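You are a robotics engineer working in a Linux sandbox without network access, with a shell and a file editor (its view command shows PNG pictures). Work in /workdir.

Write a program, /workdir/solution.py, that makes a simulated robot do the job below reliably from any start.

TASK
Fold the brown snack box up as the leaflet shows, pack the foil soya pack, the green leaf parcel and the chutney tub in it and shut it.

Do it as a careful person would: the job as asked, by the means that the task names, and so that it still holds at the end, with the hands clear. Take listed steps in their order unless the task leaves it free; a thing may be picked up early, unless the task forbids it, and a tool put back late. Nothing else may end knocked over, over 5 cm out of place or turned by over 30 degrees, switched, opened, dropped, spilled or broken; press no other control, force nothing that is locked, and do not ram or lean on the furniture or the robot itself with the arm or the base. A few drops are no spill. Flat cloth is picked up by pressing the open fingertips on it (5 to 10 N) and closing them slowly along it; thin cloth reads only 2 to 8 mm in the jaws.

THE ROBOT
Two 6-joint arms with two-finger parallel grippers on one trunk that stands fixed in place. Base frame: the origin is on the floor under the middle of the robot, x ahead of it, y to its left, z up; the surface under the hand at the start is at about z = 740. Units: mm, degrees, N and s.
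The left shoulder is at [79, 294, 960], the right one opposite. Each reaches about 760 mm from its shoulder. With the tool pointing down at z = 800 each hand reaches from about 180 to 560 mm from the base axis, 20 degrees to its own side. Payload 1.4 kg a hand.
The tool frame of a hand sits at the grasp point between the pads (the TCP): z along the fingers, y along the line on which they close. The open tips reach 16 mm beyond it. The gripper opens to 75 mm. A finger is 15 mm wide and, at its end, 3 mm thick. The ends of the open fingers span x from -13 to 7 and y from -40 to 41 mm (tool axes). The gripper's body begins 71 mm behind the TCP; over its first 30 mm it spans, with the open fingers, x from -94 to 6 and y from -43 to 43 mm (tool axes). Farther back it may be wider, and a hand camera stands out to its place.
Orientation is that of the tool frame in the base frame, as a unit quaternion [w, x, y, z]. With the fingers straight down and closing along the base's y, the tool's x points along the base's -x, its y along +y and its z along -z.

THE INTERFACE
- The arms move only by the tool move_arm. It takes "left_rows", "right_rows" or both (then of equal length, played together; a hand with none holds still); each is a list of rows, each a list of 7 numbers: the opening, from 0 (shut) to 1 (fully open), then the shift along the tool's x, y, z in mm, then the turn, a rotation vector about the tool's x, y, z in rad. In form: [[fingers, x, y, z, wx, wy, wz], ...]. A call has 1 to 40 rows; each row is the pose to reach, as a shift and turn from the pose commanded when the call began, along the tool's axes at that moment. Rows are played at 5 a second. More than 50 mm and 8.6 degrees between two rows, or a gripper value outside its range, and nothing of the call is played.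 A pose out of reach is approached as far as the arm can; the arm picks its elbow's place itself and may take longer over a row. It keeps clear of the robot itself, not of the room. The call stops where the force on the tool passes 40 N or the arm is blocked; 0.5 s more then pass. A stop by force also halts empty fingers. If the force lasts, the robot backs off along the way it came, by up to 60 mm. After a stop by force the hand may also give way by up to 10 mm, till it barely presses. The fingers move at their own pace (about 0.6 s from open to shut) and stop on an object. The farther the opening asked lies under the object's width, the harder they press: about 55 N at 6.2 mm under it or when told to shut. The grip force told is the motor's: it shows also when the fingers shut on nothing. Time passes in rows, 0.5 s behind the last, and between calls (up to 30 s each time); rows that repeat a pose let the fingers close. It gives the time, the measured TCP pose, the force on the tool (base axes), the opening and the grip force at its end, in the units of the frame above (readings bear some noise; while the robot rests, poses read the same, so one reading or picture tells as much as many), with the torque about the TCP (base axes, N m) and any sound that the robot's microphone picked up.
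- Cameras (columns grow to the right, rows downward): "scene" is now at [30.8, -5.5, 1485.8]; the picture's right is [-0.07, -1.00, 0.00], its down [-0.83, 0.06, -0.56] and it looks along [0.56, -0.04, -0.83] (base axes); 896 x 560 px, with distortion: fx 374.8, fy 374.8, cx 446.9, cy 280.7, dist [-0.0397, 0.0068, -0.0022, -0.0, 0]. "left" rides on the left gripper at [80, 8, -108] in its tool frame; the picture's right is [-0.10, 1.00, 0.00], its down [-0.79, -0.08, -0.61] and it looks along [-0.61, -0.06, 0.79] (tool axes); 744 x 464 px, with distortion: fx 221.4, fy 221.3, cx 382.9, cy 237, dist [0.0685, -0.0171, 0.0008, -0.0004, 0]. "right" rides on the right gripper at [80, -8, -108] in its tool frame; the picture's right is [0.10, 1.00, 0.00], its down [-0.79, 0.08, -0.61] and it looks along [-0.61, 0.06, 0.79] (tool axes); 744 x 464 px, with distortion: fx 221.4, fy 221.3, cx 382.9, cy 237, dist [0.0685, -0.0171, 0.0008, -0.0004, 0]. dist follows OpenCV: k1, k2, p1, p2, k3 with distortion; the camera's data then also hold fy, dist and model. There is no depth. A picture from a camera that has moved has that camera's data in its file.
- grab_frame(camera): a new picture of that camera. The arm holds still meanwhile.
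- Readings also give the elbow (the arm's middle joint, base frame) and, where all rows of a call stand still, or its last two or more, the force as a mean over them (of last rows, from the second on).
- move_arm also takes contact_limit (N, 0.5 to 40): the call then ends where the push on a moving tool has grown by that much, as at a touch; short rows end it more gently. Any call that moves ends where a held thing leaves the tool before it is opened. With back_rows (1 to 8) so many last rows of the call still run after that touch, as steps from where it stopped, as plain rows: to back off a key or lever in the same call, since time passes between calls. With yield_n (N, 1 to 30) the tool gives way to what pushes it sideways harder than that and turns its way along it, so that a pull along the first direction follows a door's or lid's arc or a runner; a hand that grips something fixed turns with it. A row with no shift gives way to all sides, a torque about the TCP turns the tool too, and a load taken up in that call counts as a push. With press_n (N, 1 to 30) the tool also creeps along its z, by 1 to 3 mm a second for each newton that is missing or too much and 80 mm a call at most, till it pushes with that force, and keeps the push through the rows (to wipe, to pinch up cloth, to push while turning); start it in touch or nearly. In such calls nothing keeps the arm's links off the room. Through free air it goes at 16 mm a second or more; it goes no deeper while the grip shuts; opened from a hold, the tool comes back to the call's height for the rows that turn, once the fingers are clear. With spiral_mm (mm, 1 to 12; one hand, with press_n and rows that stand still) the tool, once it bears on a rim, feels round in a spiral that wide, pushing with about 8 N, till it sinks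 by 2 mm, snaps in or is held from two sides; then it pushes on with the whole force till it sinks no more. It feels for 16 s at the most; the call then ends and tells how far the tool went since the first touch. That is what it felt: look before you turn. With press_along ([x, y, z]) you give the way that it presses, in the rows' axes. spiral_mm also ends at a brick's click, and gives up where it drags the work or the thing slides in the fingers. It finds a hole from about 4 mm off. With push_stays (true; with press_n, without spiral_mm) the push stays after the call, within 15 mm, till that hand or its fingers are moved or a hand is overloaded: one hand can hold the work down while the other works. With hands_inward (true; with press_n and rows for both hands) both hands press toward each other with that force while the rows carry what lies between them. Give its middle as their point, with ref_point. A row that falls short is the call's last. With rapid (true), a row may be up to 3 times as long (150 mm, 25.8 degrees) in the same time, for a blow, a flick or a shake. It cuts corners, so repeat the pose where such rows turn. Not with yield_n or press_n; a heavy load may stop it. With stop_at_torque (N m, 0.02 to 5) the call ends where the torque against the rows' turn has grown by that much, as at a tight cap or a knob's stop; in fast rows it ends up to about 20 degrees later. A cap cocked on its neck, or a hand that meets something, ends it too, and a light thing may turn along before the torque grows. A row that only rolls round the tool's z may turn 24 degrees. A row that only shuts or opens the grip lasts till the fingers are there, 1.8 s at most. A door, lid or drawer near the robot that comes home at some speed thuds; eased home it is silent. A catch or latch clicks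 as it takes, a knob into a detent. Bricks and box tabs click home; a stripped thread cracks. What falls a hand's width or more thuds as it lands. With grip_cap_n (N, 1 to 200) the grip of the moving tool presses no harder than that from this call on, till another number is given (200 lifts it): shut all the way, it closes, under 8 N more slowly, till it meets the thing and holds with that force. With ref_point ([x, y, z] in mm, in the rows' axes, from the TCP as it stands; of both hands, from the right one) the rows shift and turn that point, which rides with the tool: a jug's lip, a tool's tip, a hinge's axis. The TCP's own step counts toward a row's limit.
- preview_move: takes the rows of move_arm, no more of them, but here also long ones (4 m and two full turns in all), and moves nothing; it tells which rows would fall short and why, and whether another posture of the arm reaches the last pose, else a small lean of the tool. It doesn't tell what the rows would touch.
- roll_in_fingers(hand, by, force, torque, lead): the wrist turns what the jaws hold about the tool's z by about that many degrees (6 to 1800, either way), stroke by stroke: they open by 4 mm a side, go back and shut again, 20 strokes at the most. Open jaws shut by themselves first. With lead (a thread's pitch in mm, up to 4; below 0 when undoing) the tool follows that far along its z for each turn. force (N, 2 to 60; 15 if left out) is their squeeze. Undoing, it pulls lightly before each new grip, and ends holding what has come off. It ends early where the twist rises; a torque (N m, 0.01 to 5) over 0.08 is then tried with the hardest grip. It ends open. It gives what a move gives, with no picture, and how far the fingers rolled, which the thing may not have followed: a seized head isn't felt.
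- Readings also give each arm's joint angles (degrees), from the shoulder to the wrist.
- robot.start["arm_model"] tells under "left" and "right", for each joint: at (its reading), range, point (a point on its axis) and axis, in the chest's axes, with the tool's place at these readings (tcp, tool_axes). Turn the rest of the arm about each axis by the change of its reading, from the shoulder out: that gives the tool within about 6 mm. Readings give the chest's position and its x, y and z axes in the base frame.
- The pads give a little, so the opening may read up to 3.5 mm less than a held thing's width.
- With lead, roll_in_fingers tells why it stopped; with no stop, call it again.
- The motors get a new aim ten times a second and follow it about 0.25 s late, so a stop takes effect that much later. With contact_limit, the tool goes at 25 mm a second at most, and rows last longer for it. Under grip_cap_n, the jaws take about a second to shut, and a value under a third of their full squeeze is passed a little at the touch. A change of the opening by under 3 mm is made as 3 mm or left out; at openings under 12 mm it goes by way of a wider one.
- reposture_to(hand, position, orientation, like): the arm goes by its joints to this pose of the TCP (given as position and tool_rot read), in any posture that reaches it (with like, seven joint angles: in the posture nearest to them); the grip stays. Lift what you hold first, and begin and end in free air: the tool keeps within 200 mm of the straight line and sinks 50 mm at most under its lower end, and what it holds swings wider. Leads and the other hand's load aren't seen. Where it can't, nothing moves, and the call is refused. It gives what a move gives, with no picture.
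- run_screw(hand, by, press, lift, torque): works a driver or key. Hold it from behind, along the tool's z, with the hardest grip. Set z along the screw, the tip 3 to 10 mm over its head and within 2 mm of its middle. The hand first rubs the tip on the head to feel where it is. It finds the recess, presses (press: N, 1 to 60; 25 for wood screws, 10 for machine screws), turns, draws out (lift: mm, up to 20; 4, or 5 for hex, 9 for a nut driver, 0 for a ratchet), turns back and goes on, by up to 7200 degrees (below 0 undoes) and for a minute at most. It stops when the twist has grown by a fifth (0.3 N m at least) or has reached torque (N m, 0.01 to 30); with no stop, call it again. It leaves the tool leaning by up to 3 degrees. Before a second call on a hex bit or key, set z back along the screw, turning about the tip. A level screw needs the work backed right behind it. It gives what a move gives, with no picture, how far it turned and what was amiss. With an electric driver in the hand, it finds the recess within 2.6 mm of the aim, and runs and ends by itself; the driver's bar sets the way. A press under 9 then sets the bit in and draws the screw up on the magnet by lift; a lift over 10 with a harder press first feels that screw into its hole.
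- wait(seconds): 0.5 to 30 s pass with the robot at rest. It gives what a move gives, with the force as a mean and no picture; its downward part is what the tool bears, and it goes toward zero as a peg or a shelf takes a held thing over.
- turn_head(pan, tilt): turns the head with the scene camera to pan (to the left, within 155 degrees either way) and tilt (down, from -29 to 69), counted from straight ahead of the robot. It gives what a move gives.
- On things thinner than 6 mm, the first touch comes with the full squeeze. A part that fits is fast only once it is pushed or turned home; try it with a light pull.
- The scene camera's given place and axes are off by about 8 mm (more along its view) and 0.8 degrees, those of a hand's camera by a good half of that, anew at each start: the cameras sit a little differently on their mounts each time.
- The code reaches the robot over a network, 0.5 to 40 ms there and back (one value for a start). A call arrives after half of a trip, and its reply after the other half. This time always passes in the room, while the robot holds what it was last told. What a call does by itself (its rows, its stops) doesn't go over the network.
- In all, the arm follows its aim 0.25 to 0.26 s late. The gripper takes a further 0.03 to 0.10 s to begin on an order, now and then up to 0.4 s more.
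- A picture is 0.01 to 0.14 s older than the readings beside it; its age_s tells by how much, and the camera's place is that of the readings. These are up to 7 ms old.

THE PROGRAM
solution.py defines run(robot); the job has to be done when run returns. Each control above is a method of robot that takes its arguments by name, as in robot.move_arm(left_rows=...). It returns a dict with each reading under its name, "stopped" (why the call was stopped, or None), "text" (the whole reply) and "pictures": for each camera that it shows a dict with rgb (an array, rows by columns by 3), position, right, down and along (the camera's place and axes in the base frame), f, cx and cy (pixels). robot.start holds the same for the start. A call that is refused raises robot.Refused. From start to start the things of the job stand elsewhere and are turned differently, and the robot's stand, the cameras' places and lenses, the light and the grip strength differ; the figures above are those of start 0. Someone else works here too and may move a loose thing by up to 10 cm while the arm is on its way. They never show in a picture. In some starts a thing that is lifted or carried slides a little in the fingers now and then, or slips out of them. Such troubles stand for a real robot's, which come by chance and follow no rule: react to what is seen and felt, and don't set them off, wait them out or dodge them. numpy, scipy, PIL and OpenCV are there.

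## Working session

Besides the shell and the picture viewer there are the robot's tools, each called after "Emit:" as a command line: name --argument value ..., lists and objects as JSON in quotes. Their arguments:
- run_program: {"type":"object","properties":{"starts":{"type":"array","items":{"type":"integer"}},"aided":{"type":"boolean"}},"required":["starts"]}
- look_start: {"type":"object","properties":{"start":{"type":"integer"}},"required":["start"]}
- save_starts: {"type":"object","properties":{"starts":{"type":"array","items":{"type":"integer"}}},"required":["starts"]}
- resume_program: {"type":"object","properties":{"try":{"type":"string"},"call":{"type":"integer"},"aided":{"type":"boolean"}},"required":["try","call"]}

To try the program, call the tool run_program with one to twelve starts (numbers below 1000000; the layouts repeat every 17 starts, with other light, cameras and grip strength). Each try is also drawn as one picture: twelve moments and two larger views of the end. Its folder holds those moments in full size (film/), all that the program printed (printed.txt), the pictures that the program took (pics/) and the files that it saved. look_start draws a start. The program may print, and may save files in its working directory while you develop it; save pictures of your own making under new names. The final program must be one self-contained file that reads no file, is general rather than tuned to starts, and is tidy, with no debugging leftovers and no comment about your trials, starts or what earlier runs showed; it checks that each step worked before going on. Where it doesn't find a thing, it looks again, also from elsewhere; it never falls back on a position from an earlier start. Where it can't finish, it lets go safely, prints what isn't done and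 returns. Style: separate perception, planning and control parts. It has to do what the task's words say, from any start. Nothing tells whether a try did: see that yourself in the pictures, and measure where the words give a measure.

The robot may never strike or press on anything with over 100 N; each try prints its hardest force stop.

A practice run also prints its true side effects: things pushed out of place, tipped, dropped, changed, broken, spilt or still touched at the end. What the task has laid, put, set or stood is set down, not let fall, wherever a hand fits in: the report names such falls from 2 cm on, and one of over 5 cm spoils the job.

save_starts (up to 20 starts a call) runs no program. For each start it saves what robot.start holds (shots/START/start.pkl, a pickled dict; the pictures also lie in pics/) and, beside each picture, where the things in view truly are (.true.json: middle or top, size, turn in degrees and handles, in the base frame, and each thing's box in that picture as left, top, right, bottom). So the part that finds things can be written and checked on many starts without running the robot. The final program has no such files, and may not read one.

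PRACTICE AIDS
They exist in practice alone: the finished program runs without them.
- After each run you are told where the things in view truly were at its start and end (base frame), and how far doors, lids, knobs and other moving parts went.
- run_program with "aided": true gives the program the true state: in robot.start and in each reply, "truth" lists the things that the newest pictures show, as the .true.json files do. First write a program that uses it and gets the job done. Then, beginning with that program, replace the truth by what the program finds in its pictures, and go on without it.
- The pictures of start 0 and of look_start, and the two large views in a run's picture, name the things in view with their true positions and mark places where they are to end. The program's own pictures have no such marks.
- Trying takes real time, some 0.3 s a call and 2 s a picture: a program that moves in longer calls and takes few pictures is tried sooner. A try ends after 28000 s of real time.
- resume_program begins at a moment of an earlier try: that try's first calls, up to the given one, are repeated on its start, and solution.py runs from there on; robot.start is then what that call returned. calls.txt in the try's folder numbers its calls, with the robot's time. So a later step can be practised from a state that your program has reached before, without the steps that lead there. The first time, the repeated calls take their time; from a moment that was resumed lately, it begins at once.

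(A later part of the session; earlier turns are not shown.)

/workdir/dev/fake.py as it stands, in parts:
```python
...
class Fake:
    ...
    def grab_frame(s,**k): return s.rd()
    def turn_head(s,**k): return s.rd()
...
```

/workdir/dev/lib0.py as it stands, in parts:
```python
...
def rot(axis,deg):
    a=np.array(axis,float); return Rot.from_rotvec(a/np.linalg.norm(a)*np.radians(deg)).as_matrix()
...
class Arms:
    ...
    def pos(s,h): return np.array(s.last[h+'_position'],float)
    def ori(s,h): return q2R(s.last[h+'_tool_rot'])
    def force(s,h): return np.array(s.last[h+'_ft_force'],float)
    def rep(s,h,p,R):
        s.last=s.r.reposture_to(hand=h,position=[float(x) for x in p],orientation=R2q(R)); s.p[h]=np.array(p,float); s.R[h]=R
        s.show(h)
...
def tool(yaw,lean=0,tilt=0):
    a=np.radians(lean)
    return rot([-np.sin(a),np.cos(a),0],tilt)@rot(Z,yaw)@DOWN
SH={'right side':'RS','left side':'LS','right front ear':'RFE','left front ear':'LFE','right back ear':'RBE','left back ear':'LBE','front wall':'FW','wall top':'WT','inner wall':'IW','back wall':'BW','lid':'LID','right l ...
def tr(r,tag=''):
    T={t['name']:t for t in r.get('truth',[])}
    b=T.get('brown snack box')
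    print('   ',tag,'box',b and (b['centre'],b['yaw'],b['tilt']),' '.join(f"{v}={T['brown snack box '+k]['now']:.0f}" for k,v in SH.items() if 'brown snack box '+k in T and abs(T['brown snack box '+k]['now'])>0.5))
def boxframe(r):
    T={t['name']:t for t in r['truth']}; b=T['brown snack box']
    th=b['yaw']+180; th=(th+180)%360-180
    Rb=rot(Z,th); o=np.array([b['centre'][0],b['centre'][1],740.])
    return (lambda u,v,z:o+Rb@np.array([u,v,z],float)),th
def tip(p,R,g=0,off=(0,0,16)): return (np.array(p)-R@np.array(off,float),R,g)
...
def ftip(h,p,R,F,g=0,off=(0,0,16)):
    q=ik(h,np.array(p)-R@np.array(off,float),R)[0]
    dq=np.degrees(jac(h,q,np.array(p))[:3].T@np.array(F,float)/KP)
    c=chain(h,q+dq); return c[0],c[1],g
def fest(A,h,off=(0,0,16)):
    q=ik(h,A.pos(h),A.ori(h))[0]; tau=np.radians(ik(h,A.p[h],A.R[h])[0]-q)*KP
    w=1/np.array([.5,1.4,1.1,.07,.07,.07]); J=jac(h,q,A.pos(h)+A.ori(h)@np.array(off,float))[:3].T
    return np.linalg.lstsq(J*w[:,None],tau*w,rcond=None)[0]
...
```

Emit:
run_program --starts '[1]' --aided true

```text
start 1: the program ran to its end; ended at 71 s after 29 calls; force stops 0; side effects: snack box is still touched; picture: runs/008_start1/film.png
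truly, at the start (base frame, mm): brown snack box middle [335.0, -58.0, 741.0], turned 178.0 degrees; foil soya pack middle [301.0, 226.0, 750.0], turned 67.0 degrees; brown snack box inside top [334.0, -59.0, 743.0], turned 178.0 degrees; green leaf parcel middle [465.0, 278.0, 750.0], turned -94.0 degrees; chutney tub middle [539.0, 15.0, 750.0], turned -43.0 degrees; brown snack box right side middle [221.0, -53.0, 741.0], turned to 0.0 degrees (shut 90.0, open 0.0); brown snack box right front ear middle [227.0, 65.0, 741.0], turned to -0.0 degrees (shut 90.0, open 0.0); brown snack box front wall middle [339.0, 61.0, 741.0], turned to -0.0 degrees (shut 90.0, open 0.0); brown snack box right back ear middle [217.0, -170.0, 741.0], turned to 0.0 degrees (shut 90.0, open 0.0); brown snack box wall top middle [341.0, 90.0, 741.0], turned to -0.0 degrees (shut 90.0, open 0.0); brown snack box back wall middle [330.0, -176.0, 741.0], turned to -0.0 degrees (shut 90.0, open 0.0); brown snack box inner wall middle [342.0, 120.0, 741.0], turned to -0.0 degrees (shut 90.0, open 0.0); brown snack box left side middle [448.0, -62.0, 741.0], turned to 0.0 degrees (shut 90.0, open 0.0); brown snack box left front ear middle [452.0, 55.0, 741.0], turned to -0.0 degrees (shut 90.0, open 0.0); brown snack box left back ear middle [443.0, -180.0, 741.0], turned to 0.0 degrees (shut 90.0, open 0.0); brown snack box right lid wing middle [222.0, -288.0, 741.0], turned to 0.0 degrees (shut 90.0, open 0.0)
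truly, at the end (base frame, mm): brown snack box middle [328.0, -58.0, 741.0], turned 174.0 degrees; foil soya pack middle [301.0, 226.0, 750.0], turned 67.0 degrees; brown snack box inside top [328.0, -59.0, 743.0], turned 174.0 degrees; green leaf parcel middle [465.0, 278.0, 750.0], turned -94.0 degrees; chutney tub middle [539.0, 15.0, 750.0], turned -43.0 degrees; brown snack box front wall middle [340.0, 60.0, 742.0], turned to 0.0 degrees (shut 90.0, open 0.0); brown snack box left back ear middle [428.0, -186.0, 742.0], turned to 0.0 degrees (shut 90.0, open 0.0); brown snack box wall top middle [343.0, 90.0, 742.0], turned to -0.0 degrees (shut 90.0, open 0.0); brown snack box left side middle [441.0, -69.0, 742.0], turned to -0.0 degrees (shut 90.0, open 0.0); brown snack box right front ear middle [228.0, 71.0, 742.0], turned to 0.0 degrees (shut 90.0, open 0.0); brown snack box right side middle [216.0, -46.0, 742.0], turned to 0.0 degrees (shut 90.0, open 0.0); brown snack box inner wall middle [346.0, 119.0, 742.0], turned to -0.0 degrees (shut 90.0, open 0.0); brown snack box left front ear middle [453.0, 48.0, 742.0], turned to 0.0 degrees (shut 90.0, open 0.0); brown snack box back wall middle [316.0, -175.0, 742.0], turned to -0.0 degrees (shut 90.0, open 0.0); brown snack box left lid wing middle [406.0, -302.0, 742.0], turned to 0.0 degrees (shut 90.0, open 0.0); brown snack box right back ear middle [204.0, -163.0, 742.0], turned to 0.0 degrees (shut 90.0, open 0.0)
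truly, parts that move: brown snack box right side turns from 90 (shut) to 0 (open) degrees: 0 at the start, 0 to 0 on the way, 0 at the end; brown snack box right front ear turns from 90 (shut) to 0 (open) degrees: -0 at the start, -0 to -0 on the way, 0 at the end; brown snack box front wall turns from 90 (shut) to 0 (open) degrees: -0 at the start, -0 to -0 on the way, 0 at the end; brown snack box right back ear turns from 90 (shut) to 0 (open) degrees: 0 at the start, 0 to 0 on the way, 0 at the end; brown snack box wall top turns from 90 (shut) to 0 (open) degrees: -0 at the start, -0 to -0 on the way, -0 at the end; brown snack box back wall turns from 90 (shut) to 0 (open) degrees: -0 at the start, -0 to -0 on the way, -0 at the end; brown snack box inner wall turns from 90 (shut) to 0 (open) degrees: -0 at the start, -0 to -0 on the way, -0 at the end; brown snack box left side turns from 90 (shut) to 0 (open) degrees: 0 at the start, 0 to 0 on the way, -0 at the end
[ 0.5  0.8 22.8]
    (138, 0) [139.8 -40.9   1. ] F[-3.1 -0.  -2.2] box ([335.0, -58.0, 741.0], 178.0, 0) 
    (138, 0) [128.7 -43.    0.8] F[-5.9  0.2 -1.8] box ([329.0, -59.0, 741.0], 175.0, 0) 
    (138, 4) [ 92.  -46.7   8.9] F[-1.4  0.4 -1.5] box ([328.0, -59.0, 741.0], 174.0, 0) 
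    (138, 8) [ 87.6 -48.6  10.4] F[-0.8  0.4 -0.6] box ([328.0, -59.0, 741.0], 174.0, 0) 
    (138, 12) [ 86.3 -49.1  11.5] F[-0.5  0.5  0.3] box ([328.0, -59.0, 741.0], 174.0, 0) 
    (138, 16) [ 82.7 -50.9  13.5] F[0.1 0.6 1.2] box ([328.0, -59.0, 741.0], 174.0, 0) 
    (138, 20) [ 81.1 -51.5  15.7] F[0.4 0.4 1.8] box ([328.0, -59.0, 741.0], 174.0, 0) 
    (132, 26) [ 98.4 -45.5  20.5] F[0.4 0.1 0.8] box ([328.0, -59.0, 741.0], 174.0, 0) 
    (120, 32) [117.3 -42.2  25.6] F[0.5 0.1 0.8] box ([328.0, -59.0, 741.0], 174.0, 0) 
    (110, 32) [107.5 -73.9  26.3] F[ 0.6 -0.2  1. ] box ([328.0, -58.0, 741.0], 174.0, 0) 
    (135, 35) [133.5 -72.9  38. ] F[-0.2 -0.4  0.5] box ([328.0, -58.0, 741.0], 174.0, 0) 
    (80, 35) [ 79.6 -77.   30.7] F[0.3 0.2 0.1] box ([328.0, -58.0, 741.0], 174.0, 0) 
    (135, 35) [133.8 -72.1  38.8] F[-0.1 -0.4  0. ] box ([328.0, -58.0, 741.0], 174.0, 0) 
    (55, 35) [ 53.9 -76.5  30.7] F[0.3 0.1 0.3] box ([328.0, -58.0, 741.0], 174.0, 0) 
    (135, 35) [134.3 -72.   38.1] F[-0.2 -0.4  0.3] box ([328.0, -58.0, 741.0], 174.0, 0) 
    (55, 35) [ 54.7 -76.4  32.4] F[ 0.3  0.1 -0.9] box ([328.0, -58.0, 741.0], 174.0, 0) 
    (35, 25) [ 34.5 -76.4  21.5] F[ 0.3  0.  -0.1] box ([328.0, -58.0, 741.0], 174.0, 0) 
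    (55, 35) [ 53.6 -72.1  38.4] F[ 0.1 -0.2  0.1] box ([328.0, -58.0, 741.0], 174.0, 0) 
    (135, 35) [134.1 -71.5  38.6] F[ 0.  -0.3 -0.1] box ([328.0, -58.0, 741.0], 174.0, 0) 
     box ([328.0, -58.0, 741.0], 174.0, 0)
```

```bash
cd /workdir/dev; cat >> lib0.py <<'EOF'
def ang(r,k):
    for t in r['truth']:
        if SH.get(t['name'].replace('brown snack box ',''))==k: return t['now']
    return float('nan')
EOF
cat > e3.py <<'EOF'
def run(robot):
    A=Arms(robot)
    B,th=boxframe(robot.start); Rb=rot(Z,th)
    A.rep('right',B(110,-130,100),tool(th-90))
    A.rep('left',B(0,60,100),tool(0,90,12))
    V=-20
    def flatten():
        B,th=boxframe(A.last)
        R=tool(th-90)
        A.go(right=tip(B(110,V-20,60),R,1)); A.go(right=tip(B(92,V-20,-10),R,1),step=10);A.go(right=tip(B(92,V-20,30),R,1))
    def hold(F):
        B,th=boxframe(A.last)
        return ftip('left',HP,RL,rot(Z,th)@np.array([F,0,-15]),0)
    RL=tool(60,130,20); HP=B(5,V+20,3)
    A.go(left=tip(HP,RL,0)); A.go(left=hold(0),step=8); print(A.force('left'))
    def trial(lean,N,g=1,yaw=-90,E=(0,37.5,16)):
        B,th=boxframe(A.last); Rb=rot(Z,th); E=np.array(E)
        R=tool(th+yaw,th,lean)
        out=[]
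        def go(u,z,F=(0,0,0),step=4):
            r=A.go(right=ftip('right',B(u,V,z),R,Rb@F,g,E),left=hold(-F[0]*0.7),step=step)
            p=Rb.T@(A.pos('right')+A.ori('right')@E-B(0,0,0)); f=fest(A,'right',E)
            out.append(f"[{p[0]:.0f} {p[2]:.1f} F{f[0]:.1f},{f[2]:.1f} a{ang(r,'LS'):.0f}]"); return p
        go(150,20,step=30); go(148,-5); go(139,0,[-N/2,0,-1.5]); p0=go(139,0,[-N,0,-1])
        for z in range(0,24,3):
            p=go(139,z,[-N,0,0])
            if p[0]<p0[0]-12: break
        go(150,60,step=20)
        print(lean,N,yaw,' '.join(out[1:])); tr(A.last)
        flatten()
    for lean in (5,20,33):
        trial(lean,5)
    # one hand
    A.go(left=tip(B(0,120,100),RL,0))
    for N in (12,):
        B,th=boxframe(A.last); Rb=rot(Z,th); E=np.array((0,-39,16.))
        def go(lean,w,F,z=3):
            E=np.array((0,-w/2-1.5,16.))
            r=A.go(right=ftip('right',B(70,V,z),tool(th-90,th,lean),[0,0,-F],w/75,E),step=8,turn=2,hold=1)
            p=Rb.T@(A.pos('right')+A.ori('right')@E-B(0,0,0)); p2=Rb.T@(A.pos('right')+A.ori('right')@(E*[1,-1,1])-B(0,0,0))
            tr(r,f"{lean,w} {p} {p2} {r['right_gripper_width']} {r['right_grip_force']}")
        go(4,75,0,20);go(4,75,0,0);go(4,75,N)
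        for lean,w in [(4,71),(4,67),(4,63),(0,63),(-4,63),(-8,63),(-12,63),(-16,60),(-24,57)]: go(lean,w,N)
EOF
cat lib0.py e3.py > ../solution.py; python3 fake.py 4 2>&1 | cut -c1-100 | head; python3 -c "
from lib0 import *
print(tool(-90)@[0,37.5,16])"
```

```text
call 37 ikL,ikR,clear,plate [  7.5 -11.9  60.4  53.4] trial(lean,5)
call 38 ikL,ikR,clear,plate [  7.5 -11.2 101.3  53.4] trial(lean,5)
call 39 ikL,ikR,clear,plate [ 7.1 -7.3 88.3 54.2] trial(lean,5)
call 40 ikL,ikR,clear,plate [  6.7 -10.2  77.4  60.2] trial(lean,5)
call 41 ikL,ikR,clear,plate [  6.7 -10.7  76.4  65.1] trial(lean,5)
call 42 ikL,ikR,clear,plate [  6.7 -11.1  76.4  65.1] trial(lean,5)
call 43 ikL,ikR,clear,plate [  6.7 -11.5  75.9  65.1] trial(lean,5)
call 44 ikL,ikR,clear,plate [  6.7 -11.9  75.3  65.1] trial(lean,5)
call 45 ikL,ikR,clear,plate [  6.7 -12.3  74.7  65.1] trial(lean,5)
call 46 ikL,ikR,clear,plate [  6.7 -12.7  74.   65.1] trial(lean,5)
[ 37.5   0.  -16. ]
```

```bash
cd /workdir/dev; sed -i "s/th-90/th+90/g; s/yaw=-90,E=(0,37.5,16)/yaw=90,E=(0,-37.5,16)/; s/E=np.array((0,-w\/2-1.5,16.))/E=np.array((0,w\/2+1.5,16.))/; s/V=-20/V=-50/; s/RL=tool(60,130,20); HP=B(5,V+20,3)/RL=tool(40,110,25); HP=B(-15,V+50,3)/; s/(5,20,33)/(5,18,30)/" e3.py;  cat lib0.py e3.py > ../solution.py; python3 fake.py 4 2>&1 | cut -c1-100 | awk 'NR%4==1' | head -20
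```

```text
call 37 ikL,ikR,clear,plate [ 27.9 -17.1  45.6  32.1] trial(lean,5)
call 41 ikL,ikR,clear,plate [ 27.4 -11.6  44.3  41.5] trial(lean,5)
call 45 ikL,ikR,clear,plate [ 27.4 -13.3  42.2  41.5] trial(lean,5)
call 49 ikL,ikR,clear,plate [ 27.6 -24.7  52.1  32.1] trial(lean,5)
```

```bash
cd /workdir/dev; sed -i "s/(5,18,30)/(5,20)/" e3.py;  cat lib0.py e3.py > ../solution.py; python3 fake.py 4 2>&1 | cut -c1-100 | awk 'NR%4==1' | head -20
```

```text
call 37 ikL,ikR,clear,plate [30.4 46.5 61.9  8.7] A.go(left=tip(B(0,120,100),RL,0))
```

Emit:
run_program --starts '[4]' --aided true

```text
start 4: the program ran to its end; ended at 57 s after 48 calls; force stops 0; side effects: snack box is still touched; picture: runs/009_start4/film.png
truly, at the start (base frame, mm): brown snack box middle [296.0, -70.0, 741.0], turned -179.0 degrees; foil soya pack middle [253.0, 212.0, 750.0], turned 150.0 degrees; brown snack box inside top [296.0, -72.0, 743.0], turned -179.0 degrees; green leaf parcel middle [410.0, 191.0, 750.0], turned -70.0 degrees; chutney tub middle [598.0, 119.0, 750.0], turned -119.0 degrees; brown snack box right side middle [182.0, -72.0, 741.0], turned to 0.0 degrees (shut 90.0, open 0.0); brown snack box front wall middle [294.0, 48.0, 741.0], turned to -0.0 degrees (shut 90.0, open 0.0); brown snack box right front ear middle [181.0, 46.0, 741.0], turned to -0.0 degrees (shut 90.0, open 0.0); brown snack box wall top middle [294.0, 78.0, 741.0], turned to -0.0 degrees (shut 90.0, open 0.0); brown snack box inner wall middle [293.0, 107.0, 741.0], turned to -0.0 degrees (shut 90.0, open 0.0); brown snack box left side middle [409.0, -69.0, 741.0], turned to 0.0 degrees (shut 90.0, open 0.0); brown snack box back wall middle [297.0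, -189.0, 741.0], turned to -0.0 degrees (shut 90.0, open 0.0); brown snack box right back ear middle [184.0, -189.0, 741.0], turned to 0.0 degrees (shut 90.0, open 0.0); brown snack box left front ear middle [407.0, 49.0, 741.0], turned to -0.0 degrees (shut 90.0, open 0.0); brown snack box left back ear middle [410.0, -186.0, 741.0], turned to 0.0 degrees (shut 90.0, open 0.0); brown snack box lid middle [299.0, -302.0, 741.0], turned to 0.0 degrees (shut 90.0, open 0.0)
truly, at the end (base frame, mm): brown snack box middle [283.0, -66.0, 741.0], turned 176.0 degrees; foil soya pack middle [253.0, 212.0, 750.0], turned 150.0 degrees; brown snack box inside top [283.0, -68.0, 743.0], turned 176.0 degrees; green leaf parcel middle [410.0, 191.0, 750.0], turned -70.0 degrees; chutney tub middle [598.0, 119.0, 750.0], turned -119.0 degrees; brown snack box left side middle [396.0, -74.0, 742.0], turned to 0.1 degrees (shut 90.0, open 0.0); brown snack box left back ear middle [387.0, -192.0, 742.0], turned to 0.0 degrees (shut 90.0, open 0.0); brown snack box back wall middle [274.0, -184.0, 742.0], turned to 0.0 degrees (shut 90.0, open 0.0); brown snack box front wall middle [292.0, 52.0, 742.0], turned to 0.0 degrees (shut 90.0, open 0.0); brown snack box wall top middle [294.0, 82.0, 742.0], turned to 0.0 degrees (shut 90.0, open 0.0); brown snack box inner wall middle [296.0, 111.0, 742.0], turned to -0.0 degrees (shut 90.0, open 0.0); brown snack box left front ear middle [404.0, 43.0, 742.0], turned to 0.0 degrees (shut 90.0, open 0.0); brown snack box right front ear middle [179.0, 59.0, 742.0], turned to 0.0 degrees (shut 90.0, open 0.0); brown snack box left lid wing middle [368.0, -308.0, 742.0], turned to 0.0 degrees (shut 90.0, open 0.0); brown snack box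 lid middle [266.0, -297.0, 742.0], turned to -0.0 degrees (shut 90.0, open 0.0); brown snack box right side middle [170.0, -58.0, 742.0], turned to 0.0 degrees (shut 90.0, open 0.0)
truly, parts that move: brown snack box right side turns from 90 (shut) to 0 (open) degrees: 0 at the start, 0 to 0 on the way, 0 at the end; brown snack box front wall turns from 90 (shut) to 0 (open) degrees: -0 at the start, -0 to -0 on the way, 0 at the end; brown snack box right front ear turns from 90 (shut) to 0 (open) degrees: -0 at the start, -0 to -0 on the way, 0 at the end; brown snack box wall top turns from 90 (shut) to 0 (open) degrees: -0 at the start, -0 to -0 on the way, 0 at the end; brown snack box inner wall turns from 90 (shut) to 0 (open) degrees: -0 at the start, -0 to -0 on the way, -0 at the end; brown snack box left side turns from 90 (shut) to 0 (open) degrees: 0 at the start, 0 to 10.8 on the way, 0.1 at the end; brown snack box back wall turns from 90 (shut) to 0 (open) degrees: -0 at the start, -0 to -0 on the way, 0 at the end; brown snack box right back ear turns from 90 (shut) to 0 (open) degrees: 0 at the start, 0 to 0 on the way, 0 at the end
! 5.8 left hand out of reach, approached as far as the arm can row 5 (row 5: the arm would meet the robot's body; short by 4.0 mm and 1.0 degrees)
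[0.6 1.9 7.9]
5 5 90 [152 1.5 F0.1,-1.7 a0] [138 -1.6 F-2.2,-1.2 a0] [137 -1.3 F-4.7,-0.6 a0] [137 -1.4 F-4.6,0.3 a0] [136 -1.3 F-4.9,1.3 a0] [136 -1.1 F-5.3,2.4 a0] [136 1.0 F-5.4,2.8 a2] [133 2.4 F-5.2,3.6 a4] [130 4.5 F-4.8,3.5 a5] [128 6.4 F-4.5,3.9 a7] [124 8.2 F-4.3,4.3 a0] [147 52.7 F-0.1,1.6 a0]
     box ([289.0, -72.0, 741.0], 178.0, 0) 
20 5 90 [152 2.4 F-0.5,-3.3 a0] [147 2.1 F-3.3,-2.7 a0] [136 2.7 F-4.6,-1.9 a0] [136 2.9 F-4.6,-1.0 a0] [136 2.9 F-4.6,0.1 a0] [136 3.0 F-4.7,1.2 a0] [134 3.3 F-4.5,2.0 a1] [132 5.0 F-4.2,2.5 a2] [130 6.2 F-3.9,3.0 a3] [107 15.1 F-0.7,1.1 a1] [148 52.8 F0.6,1.0 a1]
     box ([283.0, -72.0, 741.0], 176.0, 0) LS=1
    (4, 75) [ 70.3 -52.   22.3] [148.1 -52.4  17.9] 75.0 0.0 box ([282.0, -66.0, 742.0], 176.0, 0) LS=1
    (4, 75) [ 70.8 -51.1   5. ] [148.6 -51.4   0.1] 75.0 0.0 box ([282.0, -66.0, 741.0], 176.0, 0) LS=1
    (4, 75) [ 70.5 -50.9   4.2] [148.3 -51.1  -0.9] 75.0 0.0 box ([282.0, -66.0, 741.0], 176.0, 0) LS=1
    (4, 71) [ 71.4 -50.5   4.2] [145.2 -50.6  -0.9] 71.0 0.2 box ([282.0, -66.0, 741.0], 176.0, 0) LS=1
    (4, 67) [ 71.9 -50.7   4. ] [141.7 -50.8  -0.7] 67.2 0.6 box ([283.0, -66.0, 741.0], 176.0, 0) LS=1
    (4, 63) [ 74.  -50.4   3.9] [139.9 -50.5  -0.3] 64.6 7.5 box ([282.0, -66.0, 741.0], 176.0, 0) LS=2
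    (0, 63) [ 73.9 -50.4   3.6] [139.8 -50.6   3.8] 64.3 7.2 box ([282.0, -66.0, 741.0], 176.0, 0) LS=6
    (-4, 63) [ 73.6 -50.9   2.8] [139.5 -50.8   7.2] 64.1 5.8 box ([282.0, -66.0, 741.0], 176.0, 0) LS=11
    (-8, 63) [ 73.2 -50.8   2.2] [138.5 -50.6  11.5] 62.9 0.0 box ([282.0, -66.0, 741.0], 176.0, 0) 
    (-12, 63) [ 73.  -51.1   1.6] [137.5 -51.   15.5] 62.9 0.0 box ([282.0, -66.0, 741.0], 176.0, 0) 
    (-16, 60) [ 73.3 -51.1   1.2] [133.9 -50.8  18.6] 59.5 0.0 box ([283.0, -66.0, 741.0], 176.0, 0) 
    (-24, 57) [ 73.8 -51.1  -0.1] [128.6 -51.   24.3] 56.0 0.0 box ([283.0, -66.0, 741.0], 176.0, 0)
```

```bash
cd /workdir/dev; cat > e4.py <<'EOF'
def run(robot):
    A=Arms(robot)
    B,th=boxframe(robot.start); Rb=rot(Z,th)
    A.rep('right',B(110,0,100),tool(th+90))
    V=0
    def go(lean,w,F,z=3,u=70,g=None,show=True,**kw):
        E=np.array((0,w/2+1.5,16.))
        r=A.go(right=ftip('right',B(u,V,z),tool(th+90,th,lean),[0,0,-F],w/75 if g is None else g,E),step=8,turn=2,hold=1,**kw)
        E=np.array((0,r['right_gripper_width']/2+1.5,16.))
        p=Rb.T@(A.pos('right')+A.ori('right')@E-B(0,0,0)); p2=Rb.T@(A.pos('right')+A.ori('right')@(E*[1,-1,1])-B(0,0,0))
        if show: print(f"{lean},{w:.0f} {p[::2]} {p2[::2]} w{r['right_gripper_width']} g{r['right_grip_force']} Fz{A.force('right')[2]} a{ang(r,'LS')}")
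    N=25
    for top in (16,24,32,32,32):
        B,th=boxframe(A.last); Rb=rot(Z,th)
        go(2.5,75,0,12,show=False);go(2.5,75,0,0,show=False);go(2,75,N)
        a0=np.radians(ang(A.last,'LS')); h=54*np.sin(a0); d=15
        w=d+54*np.cos(a0)
        go(2,w,N,g=0,grip_cap_n=12)
        for lean in range(8,top+1,8):
            for a in np.arange(a0,2.5,0.01):
                e=np.array([d+54*np.cos(a),54*np.sin(a)]); w=np.sqrt(max(e@e-h*h,1))
                if np.degrees(np.arctan2(e[1],e[0])-np.arctan2(h,w))>lean: break
            go(-lean,w,N,g=0)
        go(-lean,75,N,show=False)
        go(-lean,75,0,z=30,u=85,show=False)
        tr(A.last,'rel')
EOF
cat lib0.py e4.py > ../solution.py; python3 fake.py 4 2>&1 | cut -c1-100 | awk 'NR%4==1' | head -20
```

```text
calls 48
```

Emit:
run_program --starts '[4]' --aided true

```text
start 4: the program ran to its end; ended at 91 s after 48 calls; force stops 0; side effects: none; picture: runs/010_start4/film.png
truly, at the start (base frame, mm): brown snack box middle [296.0, -70.0, 741.0], turned -179.0 degrees; foil soya pack middle [253.0, 212.0, 750.0], turned 150.0 degrees; brown snack box inside top [296.0, -72.0, 743.0], turned -179.0 degrees; green leaf parcel middle [410.0, 191.0, 750.0], turned -70.0 degrees; chutney tub middle [598.0, 119.0, 750.0], turned -119.0 degrees; brown snack box right side middle [182.0, -72.0, 741.0], turned to 0.0 degrees (shut 90.0, open 0.0); brown snack box front wall middle [294.0, 48.0, 741.0], turned to -0.0 degrees (shut 90.0, open 0.0); brown snack box right front ear middle [181.0, 46.0, 741.0], turned to -0.0 degrees (shut 90.0, open 0.0); brown snack box wall top middle [294.0, 78.0, 741.0], turned to -0.0 degrees (shut 90.0, open 0.0); brown snack box inner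 wall middle [293.0, 107.0, 741.0], turned to -0.0 degrees (shut 90.0, open 0.0); brown snack box left side middle [409.0, -69.0, 741.0], turned to 0.0 degrees (shut 90.0, open 0.0); brown snack box back wall middle [297.0, -189.0, 741.0], turned to -0.0 degrees (shut 90.0, open 0.0); brown snack box right back ear middle [184.0, -189.0, 741.0], turned to 0.0 degrees (shut 90.0, open 0.0); brown snack box left front ear middle [407.0, 49.0, 741.0], turned to -0.0 degrees (shut 90.0, open 0.0); brown snack box left back ear middle [410.0, -186.0, 741.0], turned to 0.0 degrees (shut 90.0, open 0.0); brown snack box lid middle [299.0, -302.0, 741.0], turned to 0.0 degrees (shut 90.0, open 0.0)
truly, at the end (base frame, mm): brown snack box middle [271.0, -97.0, 741.0], turned -179.0 degrees; foil soya pack middle [253.0, 212.0, 750.0], turned 150.0 degrees; brown snack box inside top [271.0, -99.0, 743.0], turned -179.0 degrees; green leaf parcel middle [410.0, 191.0, 750.0], turned -70.0 degrees; chutney tub middle [598.0, 119.0, 750.0], turned -119.0 degrees; brown snack box left side middle [384.0, -95.0, 742.0], turned to 0.1 degrees (shut 90.0, open 0.0); brown snack box left front ear middle [381.0, 23.0, 742.0], turned to 0.1 degrees (shut 90.0, open 0.0); brown snack box left back ear middle [386.0, -212.0, 742.0], turned to 0.1 degrees (shut 90.0, open 0.0); brown snack box front wall middle [268.0, 21.0, 742.0], turned to 0.0 degrees (shut 90.0, open 0.0); brown snack box back wall middle [273.0, -215.0, 741.0], turned to 0.0 degrees (shut 90.0, open 0.0); brown snack box wall top middle [267.0, 51.0, 742.0], turned to -0.0 degrees (shut 90.0, open 0.0); brown snack box inner wall middle [267.0, 80.0, 742.0], turned to -0.0 degrees (shut 90.0, open 0.0); brown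 snack box right side middle [157.0, -100.0, 742.0], turned to 0.0 degrees (shut 90.0, open 0.0); leaflet middle [604.0, -194.0, 873.0], turned -76.0 degrees; brown snack box left lid wing middle [378.0, -330.0, 742.0], turned to 0.0 degrees (shut 90.0, open 0.0); brown snack box right front ear middle [155.0, 18.0, 742.0], turned to 0.0 degrees (shut 90.0, open 0.0)
truly, parts that move: brown snack box right side turns from 90 (shut) to 0 (open) degrees: 0 at the start, 0 to 0 on the way, 0 at the end; brown snack box front wall turns from 90 (shut) to 0 (open) degrees: -0 at the start, -0 to -0 on the way, 0 at the end; brown snack box right front ear turns from 90 (shut) to 0 (open) degrees: -0 at the start, -0 to -0 on the way, 0 at the end; brown snack box wall top turns from 90 (shut) to 0 (open) degrees: -0 at the start, -0 to -0 on the way, -0 at the end; brown snack box inner wall turns from 90 (shut) to 0 (open) degrees: -0 at the start, -0 to -0 on the way, -0 at the end; brown snack box left side turns from 90 (shut) to 0 (open) degrees: 0 at the start, 0 to 0.1 on the way, 0.1 at the end; brown snack box back wall turns from 90 (shut) to 0 (open) degrees: -0 at the start, -0 to -0 on the way, 0 at the end; brown snack box right back ear turns from 90 (shut) to 0 (open) degrees: 0 at the start, 0 to 0 on the way, 0 at the end
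2,75 [70.5  3.7] [148.5   1.3] w75.0 g0.0 Fz24.4 a0.0
2,69 [71.5  3.3] [134.8   0.5] w60.4 g1.5 Fz24.6 a0.0
-8,69 [73.2  1.7] [113.    5.4] w37.0 g0.1 Fz24.7 a0.0
-16,68 [75.8  0.5] [89.9  3.4] w11.4 g0.1 Fz22.4 a0.0
    rel box ([296.0, -72.0, 742.0], -180.0, 0) 
2,75 [69.2  3.4] [147.2   0.4] w75.0 g0.1 Fz26.1 a0.0
2,69 [70.8  3.2] [130.6   0.2] w56.8 g4.6 Fz25.7 a-0.0
-8,69 [73.4  1.7] [110.3   5.1] w34.0 g0.0 Fz24.5 a0.0
-16,68 [75.8  0.4] [90.8  3.5] w12.4 g0.1 Fz23.9 a0.0
-24,67 [78.3 -0.7] [81.6  0.4] w0.5 g0.0 Fz21.2 a0.0
    rel box ([293.0, -76.0, 742.0], -179.0, 0) 
2,75 [68.9  3.5] [146.8   0.7] w75.0 g0.0 Fz26.7 a0.0
2,69 [70.9  3.2] [129.5   0.3] w55.7 g1.7 Fz26.3 a0.0
-8,69 [73.2  1.8] [103.2   4.3] w27.1 g0.5 Fz26.5 a0.0
-16,68 [76.8  0.2] [79.8  0.8] w0.0 g0.3 Fz25.2 a0.0
-24,67 [76.9 -0.7] [79.7  0.3] w0.0 g0.0 Fz20.5 a0.0
-32,66 [76.4 -2.1] [79.1 -0.8] w0.0 g0.0 Fz18.2 a0.0
    rel box ([285.0, -83.0, 742.0], -179.0, 0) 
2,75 [69.3  3.6] [147.2   0.8] w75.0 g0.9 Fz24.8 a0.0
2,69 [70.1  3.2] [137.1   0. ] w64.1 g4.4 Fz27.5 a-0.0
-8,69 [71.7  1.8] [115.5   6. ] w41.0 g0.1 Fz25.0 a0.0
-16,68 [73.9  0.4] [95.4  4.9] w19.0 g0.0 Fz21.4 a0.0
-24,67 [76.6 -1.1] [79.5 -0.1] w0.0 g45.3 Fz19.1 a0.0
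-32,66 [76.3 -2.3] [79. -1.] w0.0 g44.7 Fz18.2 a0.0
    rel box ([277.0, -90.0, 742.0], -179.0, 0) 
2,75 [67.8  3.6] [145.7   0.8] w75.0 g0.1 Fz23.4 a0.0
2,69 [68.6  3.2] [133.7   0. ] w62.2 g1.5 Fz25.1 a-0.0
-8,69 [70.3  2.1] [115.2   6.1] w42.0 g0.2 Fz23.9 a0.0
-16,68 [72.6  0.5] [95.3  5.2] w20.2 g0.1 Fz23.6 a0.0
-24,67 [75.3 -1.1] [78.2 -0.1] w0.0 g26.0 Fz19.0 a0.0
-32,66 [75.1 -2.3] [77.8 -1. ] w0.0 g26.1 Fz17.1 a0.0
    rel box ([271.0, -97.0, 741.0], -179.0, 0)
```

```bash
cd /workdir/dev; python3 - <<'EOF'
s=open('e4.py').read()
s=s.replace("go(2.5,75,0,12,show=False);go(2.5,75,0,0,show=False);go(2,75,N)","go(4,75,0,12,show=False);go(4,75,0,0,show=False);go(5,75,N)")
s=s.replace("go(2,w,N,g=0,grip_cap_n=12)","go(5,w,N,g=0,grip_cap_n=14,show=False);go(5,w,N,g=0,show=False);go(2,w,N,g=0)")
s=s.replace("go(-lean,75,0,z=30,u=85,show=False)","go(-lean,75,0,z=6,show=False);go(-lean,75,0,z=30,u=80,show=False)")
open('e4.py','w').write(s)
EOF
cat lib0.py e4.py > ../solution.py
```

```text
(no output)
```

Emit:
run_program --starts '[4]' --aided true

```text
start 4: the program ran to its end; ended at 106 s after 63 calls; force stops 0; side effects: none; picture: runs/011_start4/film.png
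truly, at the start (base frame, mm): brown snack box middle [296.0, -70.0, 741.0], turned -179.0 degrees; foil soya pack middle [253.0, 212.0, 750.0], turned 150.0 degrees; brown snack box inside top [296.0, -72.0, 743.0], turned -179.0 degrees; green leaf parcel middle [410.0, 191.0, 750.0], turned -70.0 degrees; chutney tub middle [598.0, 119.0, 750.0], turned -119.0 degrees; brown snack box right side middle [182.0, -72.0, 741.0], turned to 0.0 degrees (shut 90.0, open 0.0); brown snack box front wall middle [294.0, 48.0, 741.0], turned to -0.0 degrees (shut 90.0, open 0.0); brown snack box right front ear middle [181.0, 46.0, 741.0], turned to -0.0 degrees (shut 90.0, open 0.0); brown snack box wall top middle [294.0, 78.0, 741.0], turned to -0.0 degrees (shut 90.0, open 0.0); brown snack box inner wall middle [293.0, 107.0, 741.0], turned to -0.0 degrees (shut 90.0, open 0.0); brown snack box left side middle [409.0, -69.0, 741.0], turned to 0.0 degrees (shut 90.0, open 0.0); brown snack box back wall middle [297.0, -189.0, 741.0], turned to -0.0 degrees (shut 90.0, open 0.0); brown snack box right back ear middle [184.0, -189.0, 741.0], turned to 0.0 degrees (shut 90.0, open 0.0); brown snack box left front ear middle [407.0, 49.0, 741.0], turned to -0.0 degrees (shut 90.0, open 0.0); brown snack box left back ear middle [410.0, -186.0, 741.0], turned to 0.0 degrees (shut 90.0, open 0.0); brown snack box lid middle [299.0, -302.0, 741.0], turned to 0.0 degrees (shut 90.0, open 0.0)
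truly, at the end (base frame, mm): brown snack box middle [251.0, -84.0, 742.0], turned -175.0 degrees; foil soya pack middle [253.0, 212.0, 750.0], turned 150.0 degrees; brown snack box inside top [251.0, -85.0, 743.0], turned -175.0 degrees; green leaf parcel middle [410.0, 191.0, 750.0], turned -70.0 degrees; chutney tub middle [598.0, 119.0, 750.0], turned -119.0 degrees; brown snack box left side middle [359.0, -75.0, 757.0], turned to 35.0 degrees (shut 90.0, open 0.0); brown snack box left front ear middle [349.0, 42.0, 757.0], turned to 0.0 degrees (shut 90.0, open 0.0); brown snack box left back ear middle [368.0, -192.0, 757.0], turned to 0.0 degrees (shut 90.0, open 0.0); brown snack box front wall middle [241.0, 34.0, 742.0], turned to 0.0 degrees (shut 90.0, open 0.0); brown snack box back wall middle [260.0, -201.0, 741.0], turned to -0.0 degrees (shut 90.0, open 0.0); brown snack box wall top middle [239.0, 64.0, 742.0], turned to -0.0 degrees (shut 90.0, open 0.0); brown snack box inner wall middle [237.0, 93.0, 742.0], turned to -0.0 degrees (shut 90.0, open 0.0); brown snack box right side middle [138.0, -92.0, 742.0], turned to 0.0 degrees (shut 90.0, open 0.0); brown snack box left lid wing middle [371.0, -309.0, 742.0], turned to 0.0 degrees (shut 90.0, open 0.0); brown snack box right front ear middle [129.0, 25.0, 742.0], turned to 0.0 degrees (shut 90.0, open 0.0); brown snack box right back ear middle [147.0, -210.0, 742.0], turned to 0.1 degrees (shut 90.0, open 0.0)
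truly, parts that move: brown snack box right side turns from 90 (shut) to 0 (open) degrees: 0 at the start, 0 to 0 on the way, 0 at the end; brown snack box front wall turns from 90 (shut) to 0 (open) degrees: -0 at the start, -0 to 0.1 on the way, 0 at the end; brown snack box right front ear turns from 90 (shut) to 0 (open) degrees: -0 at the start, -0 to 0.1 on the way, 0 at the end; brown snack box wall top turns from 90 (shut) to 0 (open) degrees: -0 at the start, -0 to -0 on the way, -0 at the end; brown snack box inner wall turns from 90 (shut) to 0 (open) degrees: -0 at the start, -0 to -0 on the way, -0 at the end; brown snack box left side turns from 90 (shut) to 0 (open) degrees: 0 at the start, 0 to 70.9 on the way, 35 at the end; brown snack box back wall turns from 90 (shut) to 0 (open) degrees: -0 at the start, -0 to 0.1 on the way, -0 at the end; brown snack box right back ear turns from 90 (shut) to 0 (open) degrees: 0 at the start, 0 to 0.1 on the way, 0.1 at the end
5,75 [70.8  3.9] [148.6  -1.6] w75.0 g0.0 Fz24.4 a0.0
2,69 [70.5  3.7] [140.8   0.5] w67.4 g16.3 Fz25.3 a2.8
-8,69 [69.  2.] [138.3  10.2] w66.8 g11.8 Fz24.7 a15.2
-16,68 [68.9  0.2] [134.8  17.3] w65.0 g11.3 Fz23.9 a25.5
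    rel box ([296.0, -70.0, 742.0], -179.0, 0) LS=7
5,75 [70.9  3.7] [148.7  -2. ] w75.0 g0.0 Fz24.8 a7.0
2,69 [69.9  3.6] [140.8   0.1] w67.9 g9.6 Fz24.4 a9.9
-8,68 [68.4  2. ] [137.8  10.1] w66.8 g12.6 Fz24.3 a22.8
-16,67 [68.1  0.2] [133.9  17.2] w64.9 g10.9 Fz24.6 a33.3
-24,66 [70.5 -1.5] [129.6  23.3] w61.1 g8.8 Fz21.5 a42.9
    rel box ([296.0, -71.0, 742.0], -179.0, 0) LS=16
5,75 [68.7  4. ] [146.5  -2.1] w75.0 g0.1 Fz25.8 a16.5
2,67 [68.8  3.6] [138.7   0.6] w67.0 g12.7 Fz25.6 a20.5
-8,66 [67.7  1.9] [135.4  10.3] w65.2 g12.4 Fz24.3 a33.9
-16,65 [66.8  0.2] [130.8  16.5] w63.0 g9.0 Fz23.5 a44.0
-24,63 [72.4 -1.2] [124.9  21.4] w54.2 g7.2 Fz18.4 a52.1
-32,61 [77.1 -2.7] [120.  23.] w47.0 g17.1 Fz18.8 a54.9
    rel box ([280.0, -75.0, 742.0], -178.0, 0) LS=25
5,75 [69.1  4. ] [146.9  -1.7] w75.0 g0.0 Fz25.5 a25.1
2,64 [69.   3.6] [135.7   0.6] w63.7 g12.7 Fz24.5 a29.0
-8,63 [70.1  2.3] [132.4  10.4] w59.8 g9.6 Fz23.9 a43.0
-16,61 [70.3  0.2] [127.4  16. ] w56.2 g8.4 Fz24.2 a53.8
-24,59 [76.2 -0.8] [122.4  19.5] w47.5 g7.1 Fz18.9 a59.0
-32,57 [77.3 -2.5] [117.5  21.4] w43.8 g16.9 Fz19.0 a63.8
    rel box ([264.0, -79.0, 742.0], -177.0, 0) LS=30
5,75 [70.9  4.2] [148.6  -1.5] w74.9 g1.0 Fz25.3 a30.4
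2,62 [70.9  3.6] [133.3   1. ] w59.4 g9.5 Fz25.1 a34.2
-8,60 [70.7  1.9] [129.4   9.2] w56.2 g8.6 Fz25.4 a47.6
-16,58 [75.   0.8] [125.  15.] w49.0 g8.5 Fz21.0 a58.2
-24,56 [78.8 -1.3] [119.   16.7] w41.0 g10.7 Fz18.6 a63.4
-32,54 [78.3 -2.5] [115.8  20.1] w40.8 g9.3 Fz16.7 a70.9
    rel box ([251.0, -84.0, 742.0], -175.0, 0) LS=35
```

```bash
cd /workdir/dev; cat > e5.py <<'EOF'
def run(robot):
    A=Arms(robot)
    PARK={'left':([230,430,980],tool(25)),'right':([230,-430,980],tool(-25))}
    for h in PARK: A.rep(h,*PARK[h])
    robot.turn_head(pan=0,tilt=60)
    shots=[]
    def snap(c):
        r=robot.grab_frame(camera=c); shots.append(dict(cam=c,pic=r['pictures'][c],r={k:v for k,v in A.last.items() if k!='pictures'},truth=r['truth']))
    snap('scene')
    for h,s in(('left',1),('right',-1)):
        for p,yaw,lean,tilt in [((330,0,860),0,0,0),((330,0,800),0,0,0),((400,0,820),-80,0,0),((380,0,820),-80,180,25),((300,0,820),-80,0,20),((330,80,830),50,0,0),((330,100,850),-20,90,35),((380,-40,830),-130,90,15),((430,50,830),-90,150,20),((330,0,860),0,0,0)]:
            A.go(**{h:([p[0],s*p[1],p[2]],tool(s*yaw,s*lean,tilt),1)},hold=1)
            snap(h)
        A.go(**{h:(*PARK[h],1)})
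    pickle.dump(shots,open('shots.pkl','wb'))
EOF
cat lib0.py e5.py > ../solution.py; python3 fake.py 13 2>&1 | cut -c1-100 | head -20
```

```text
calls 46
```

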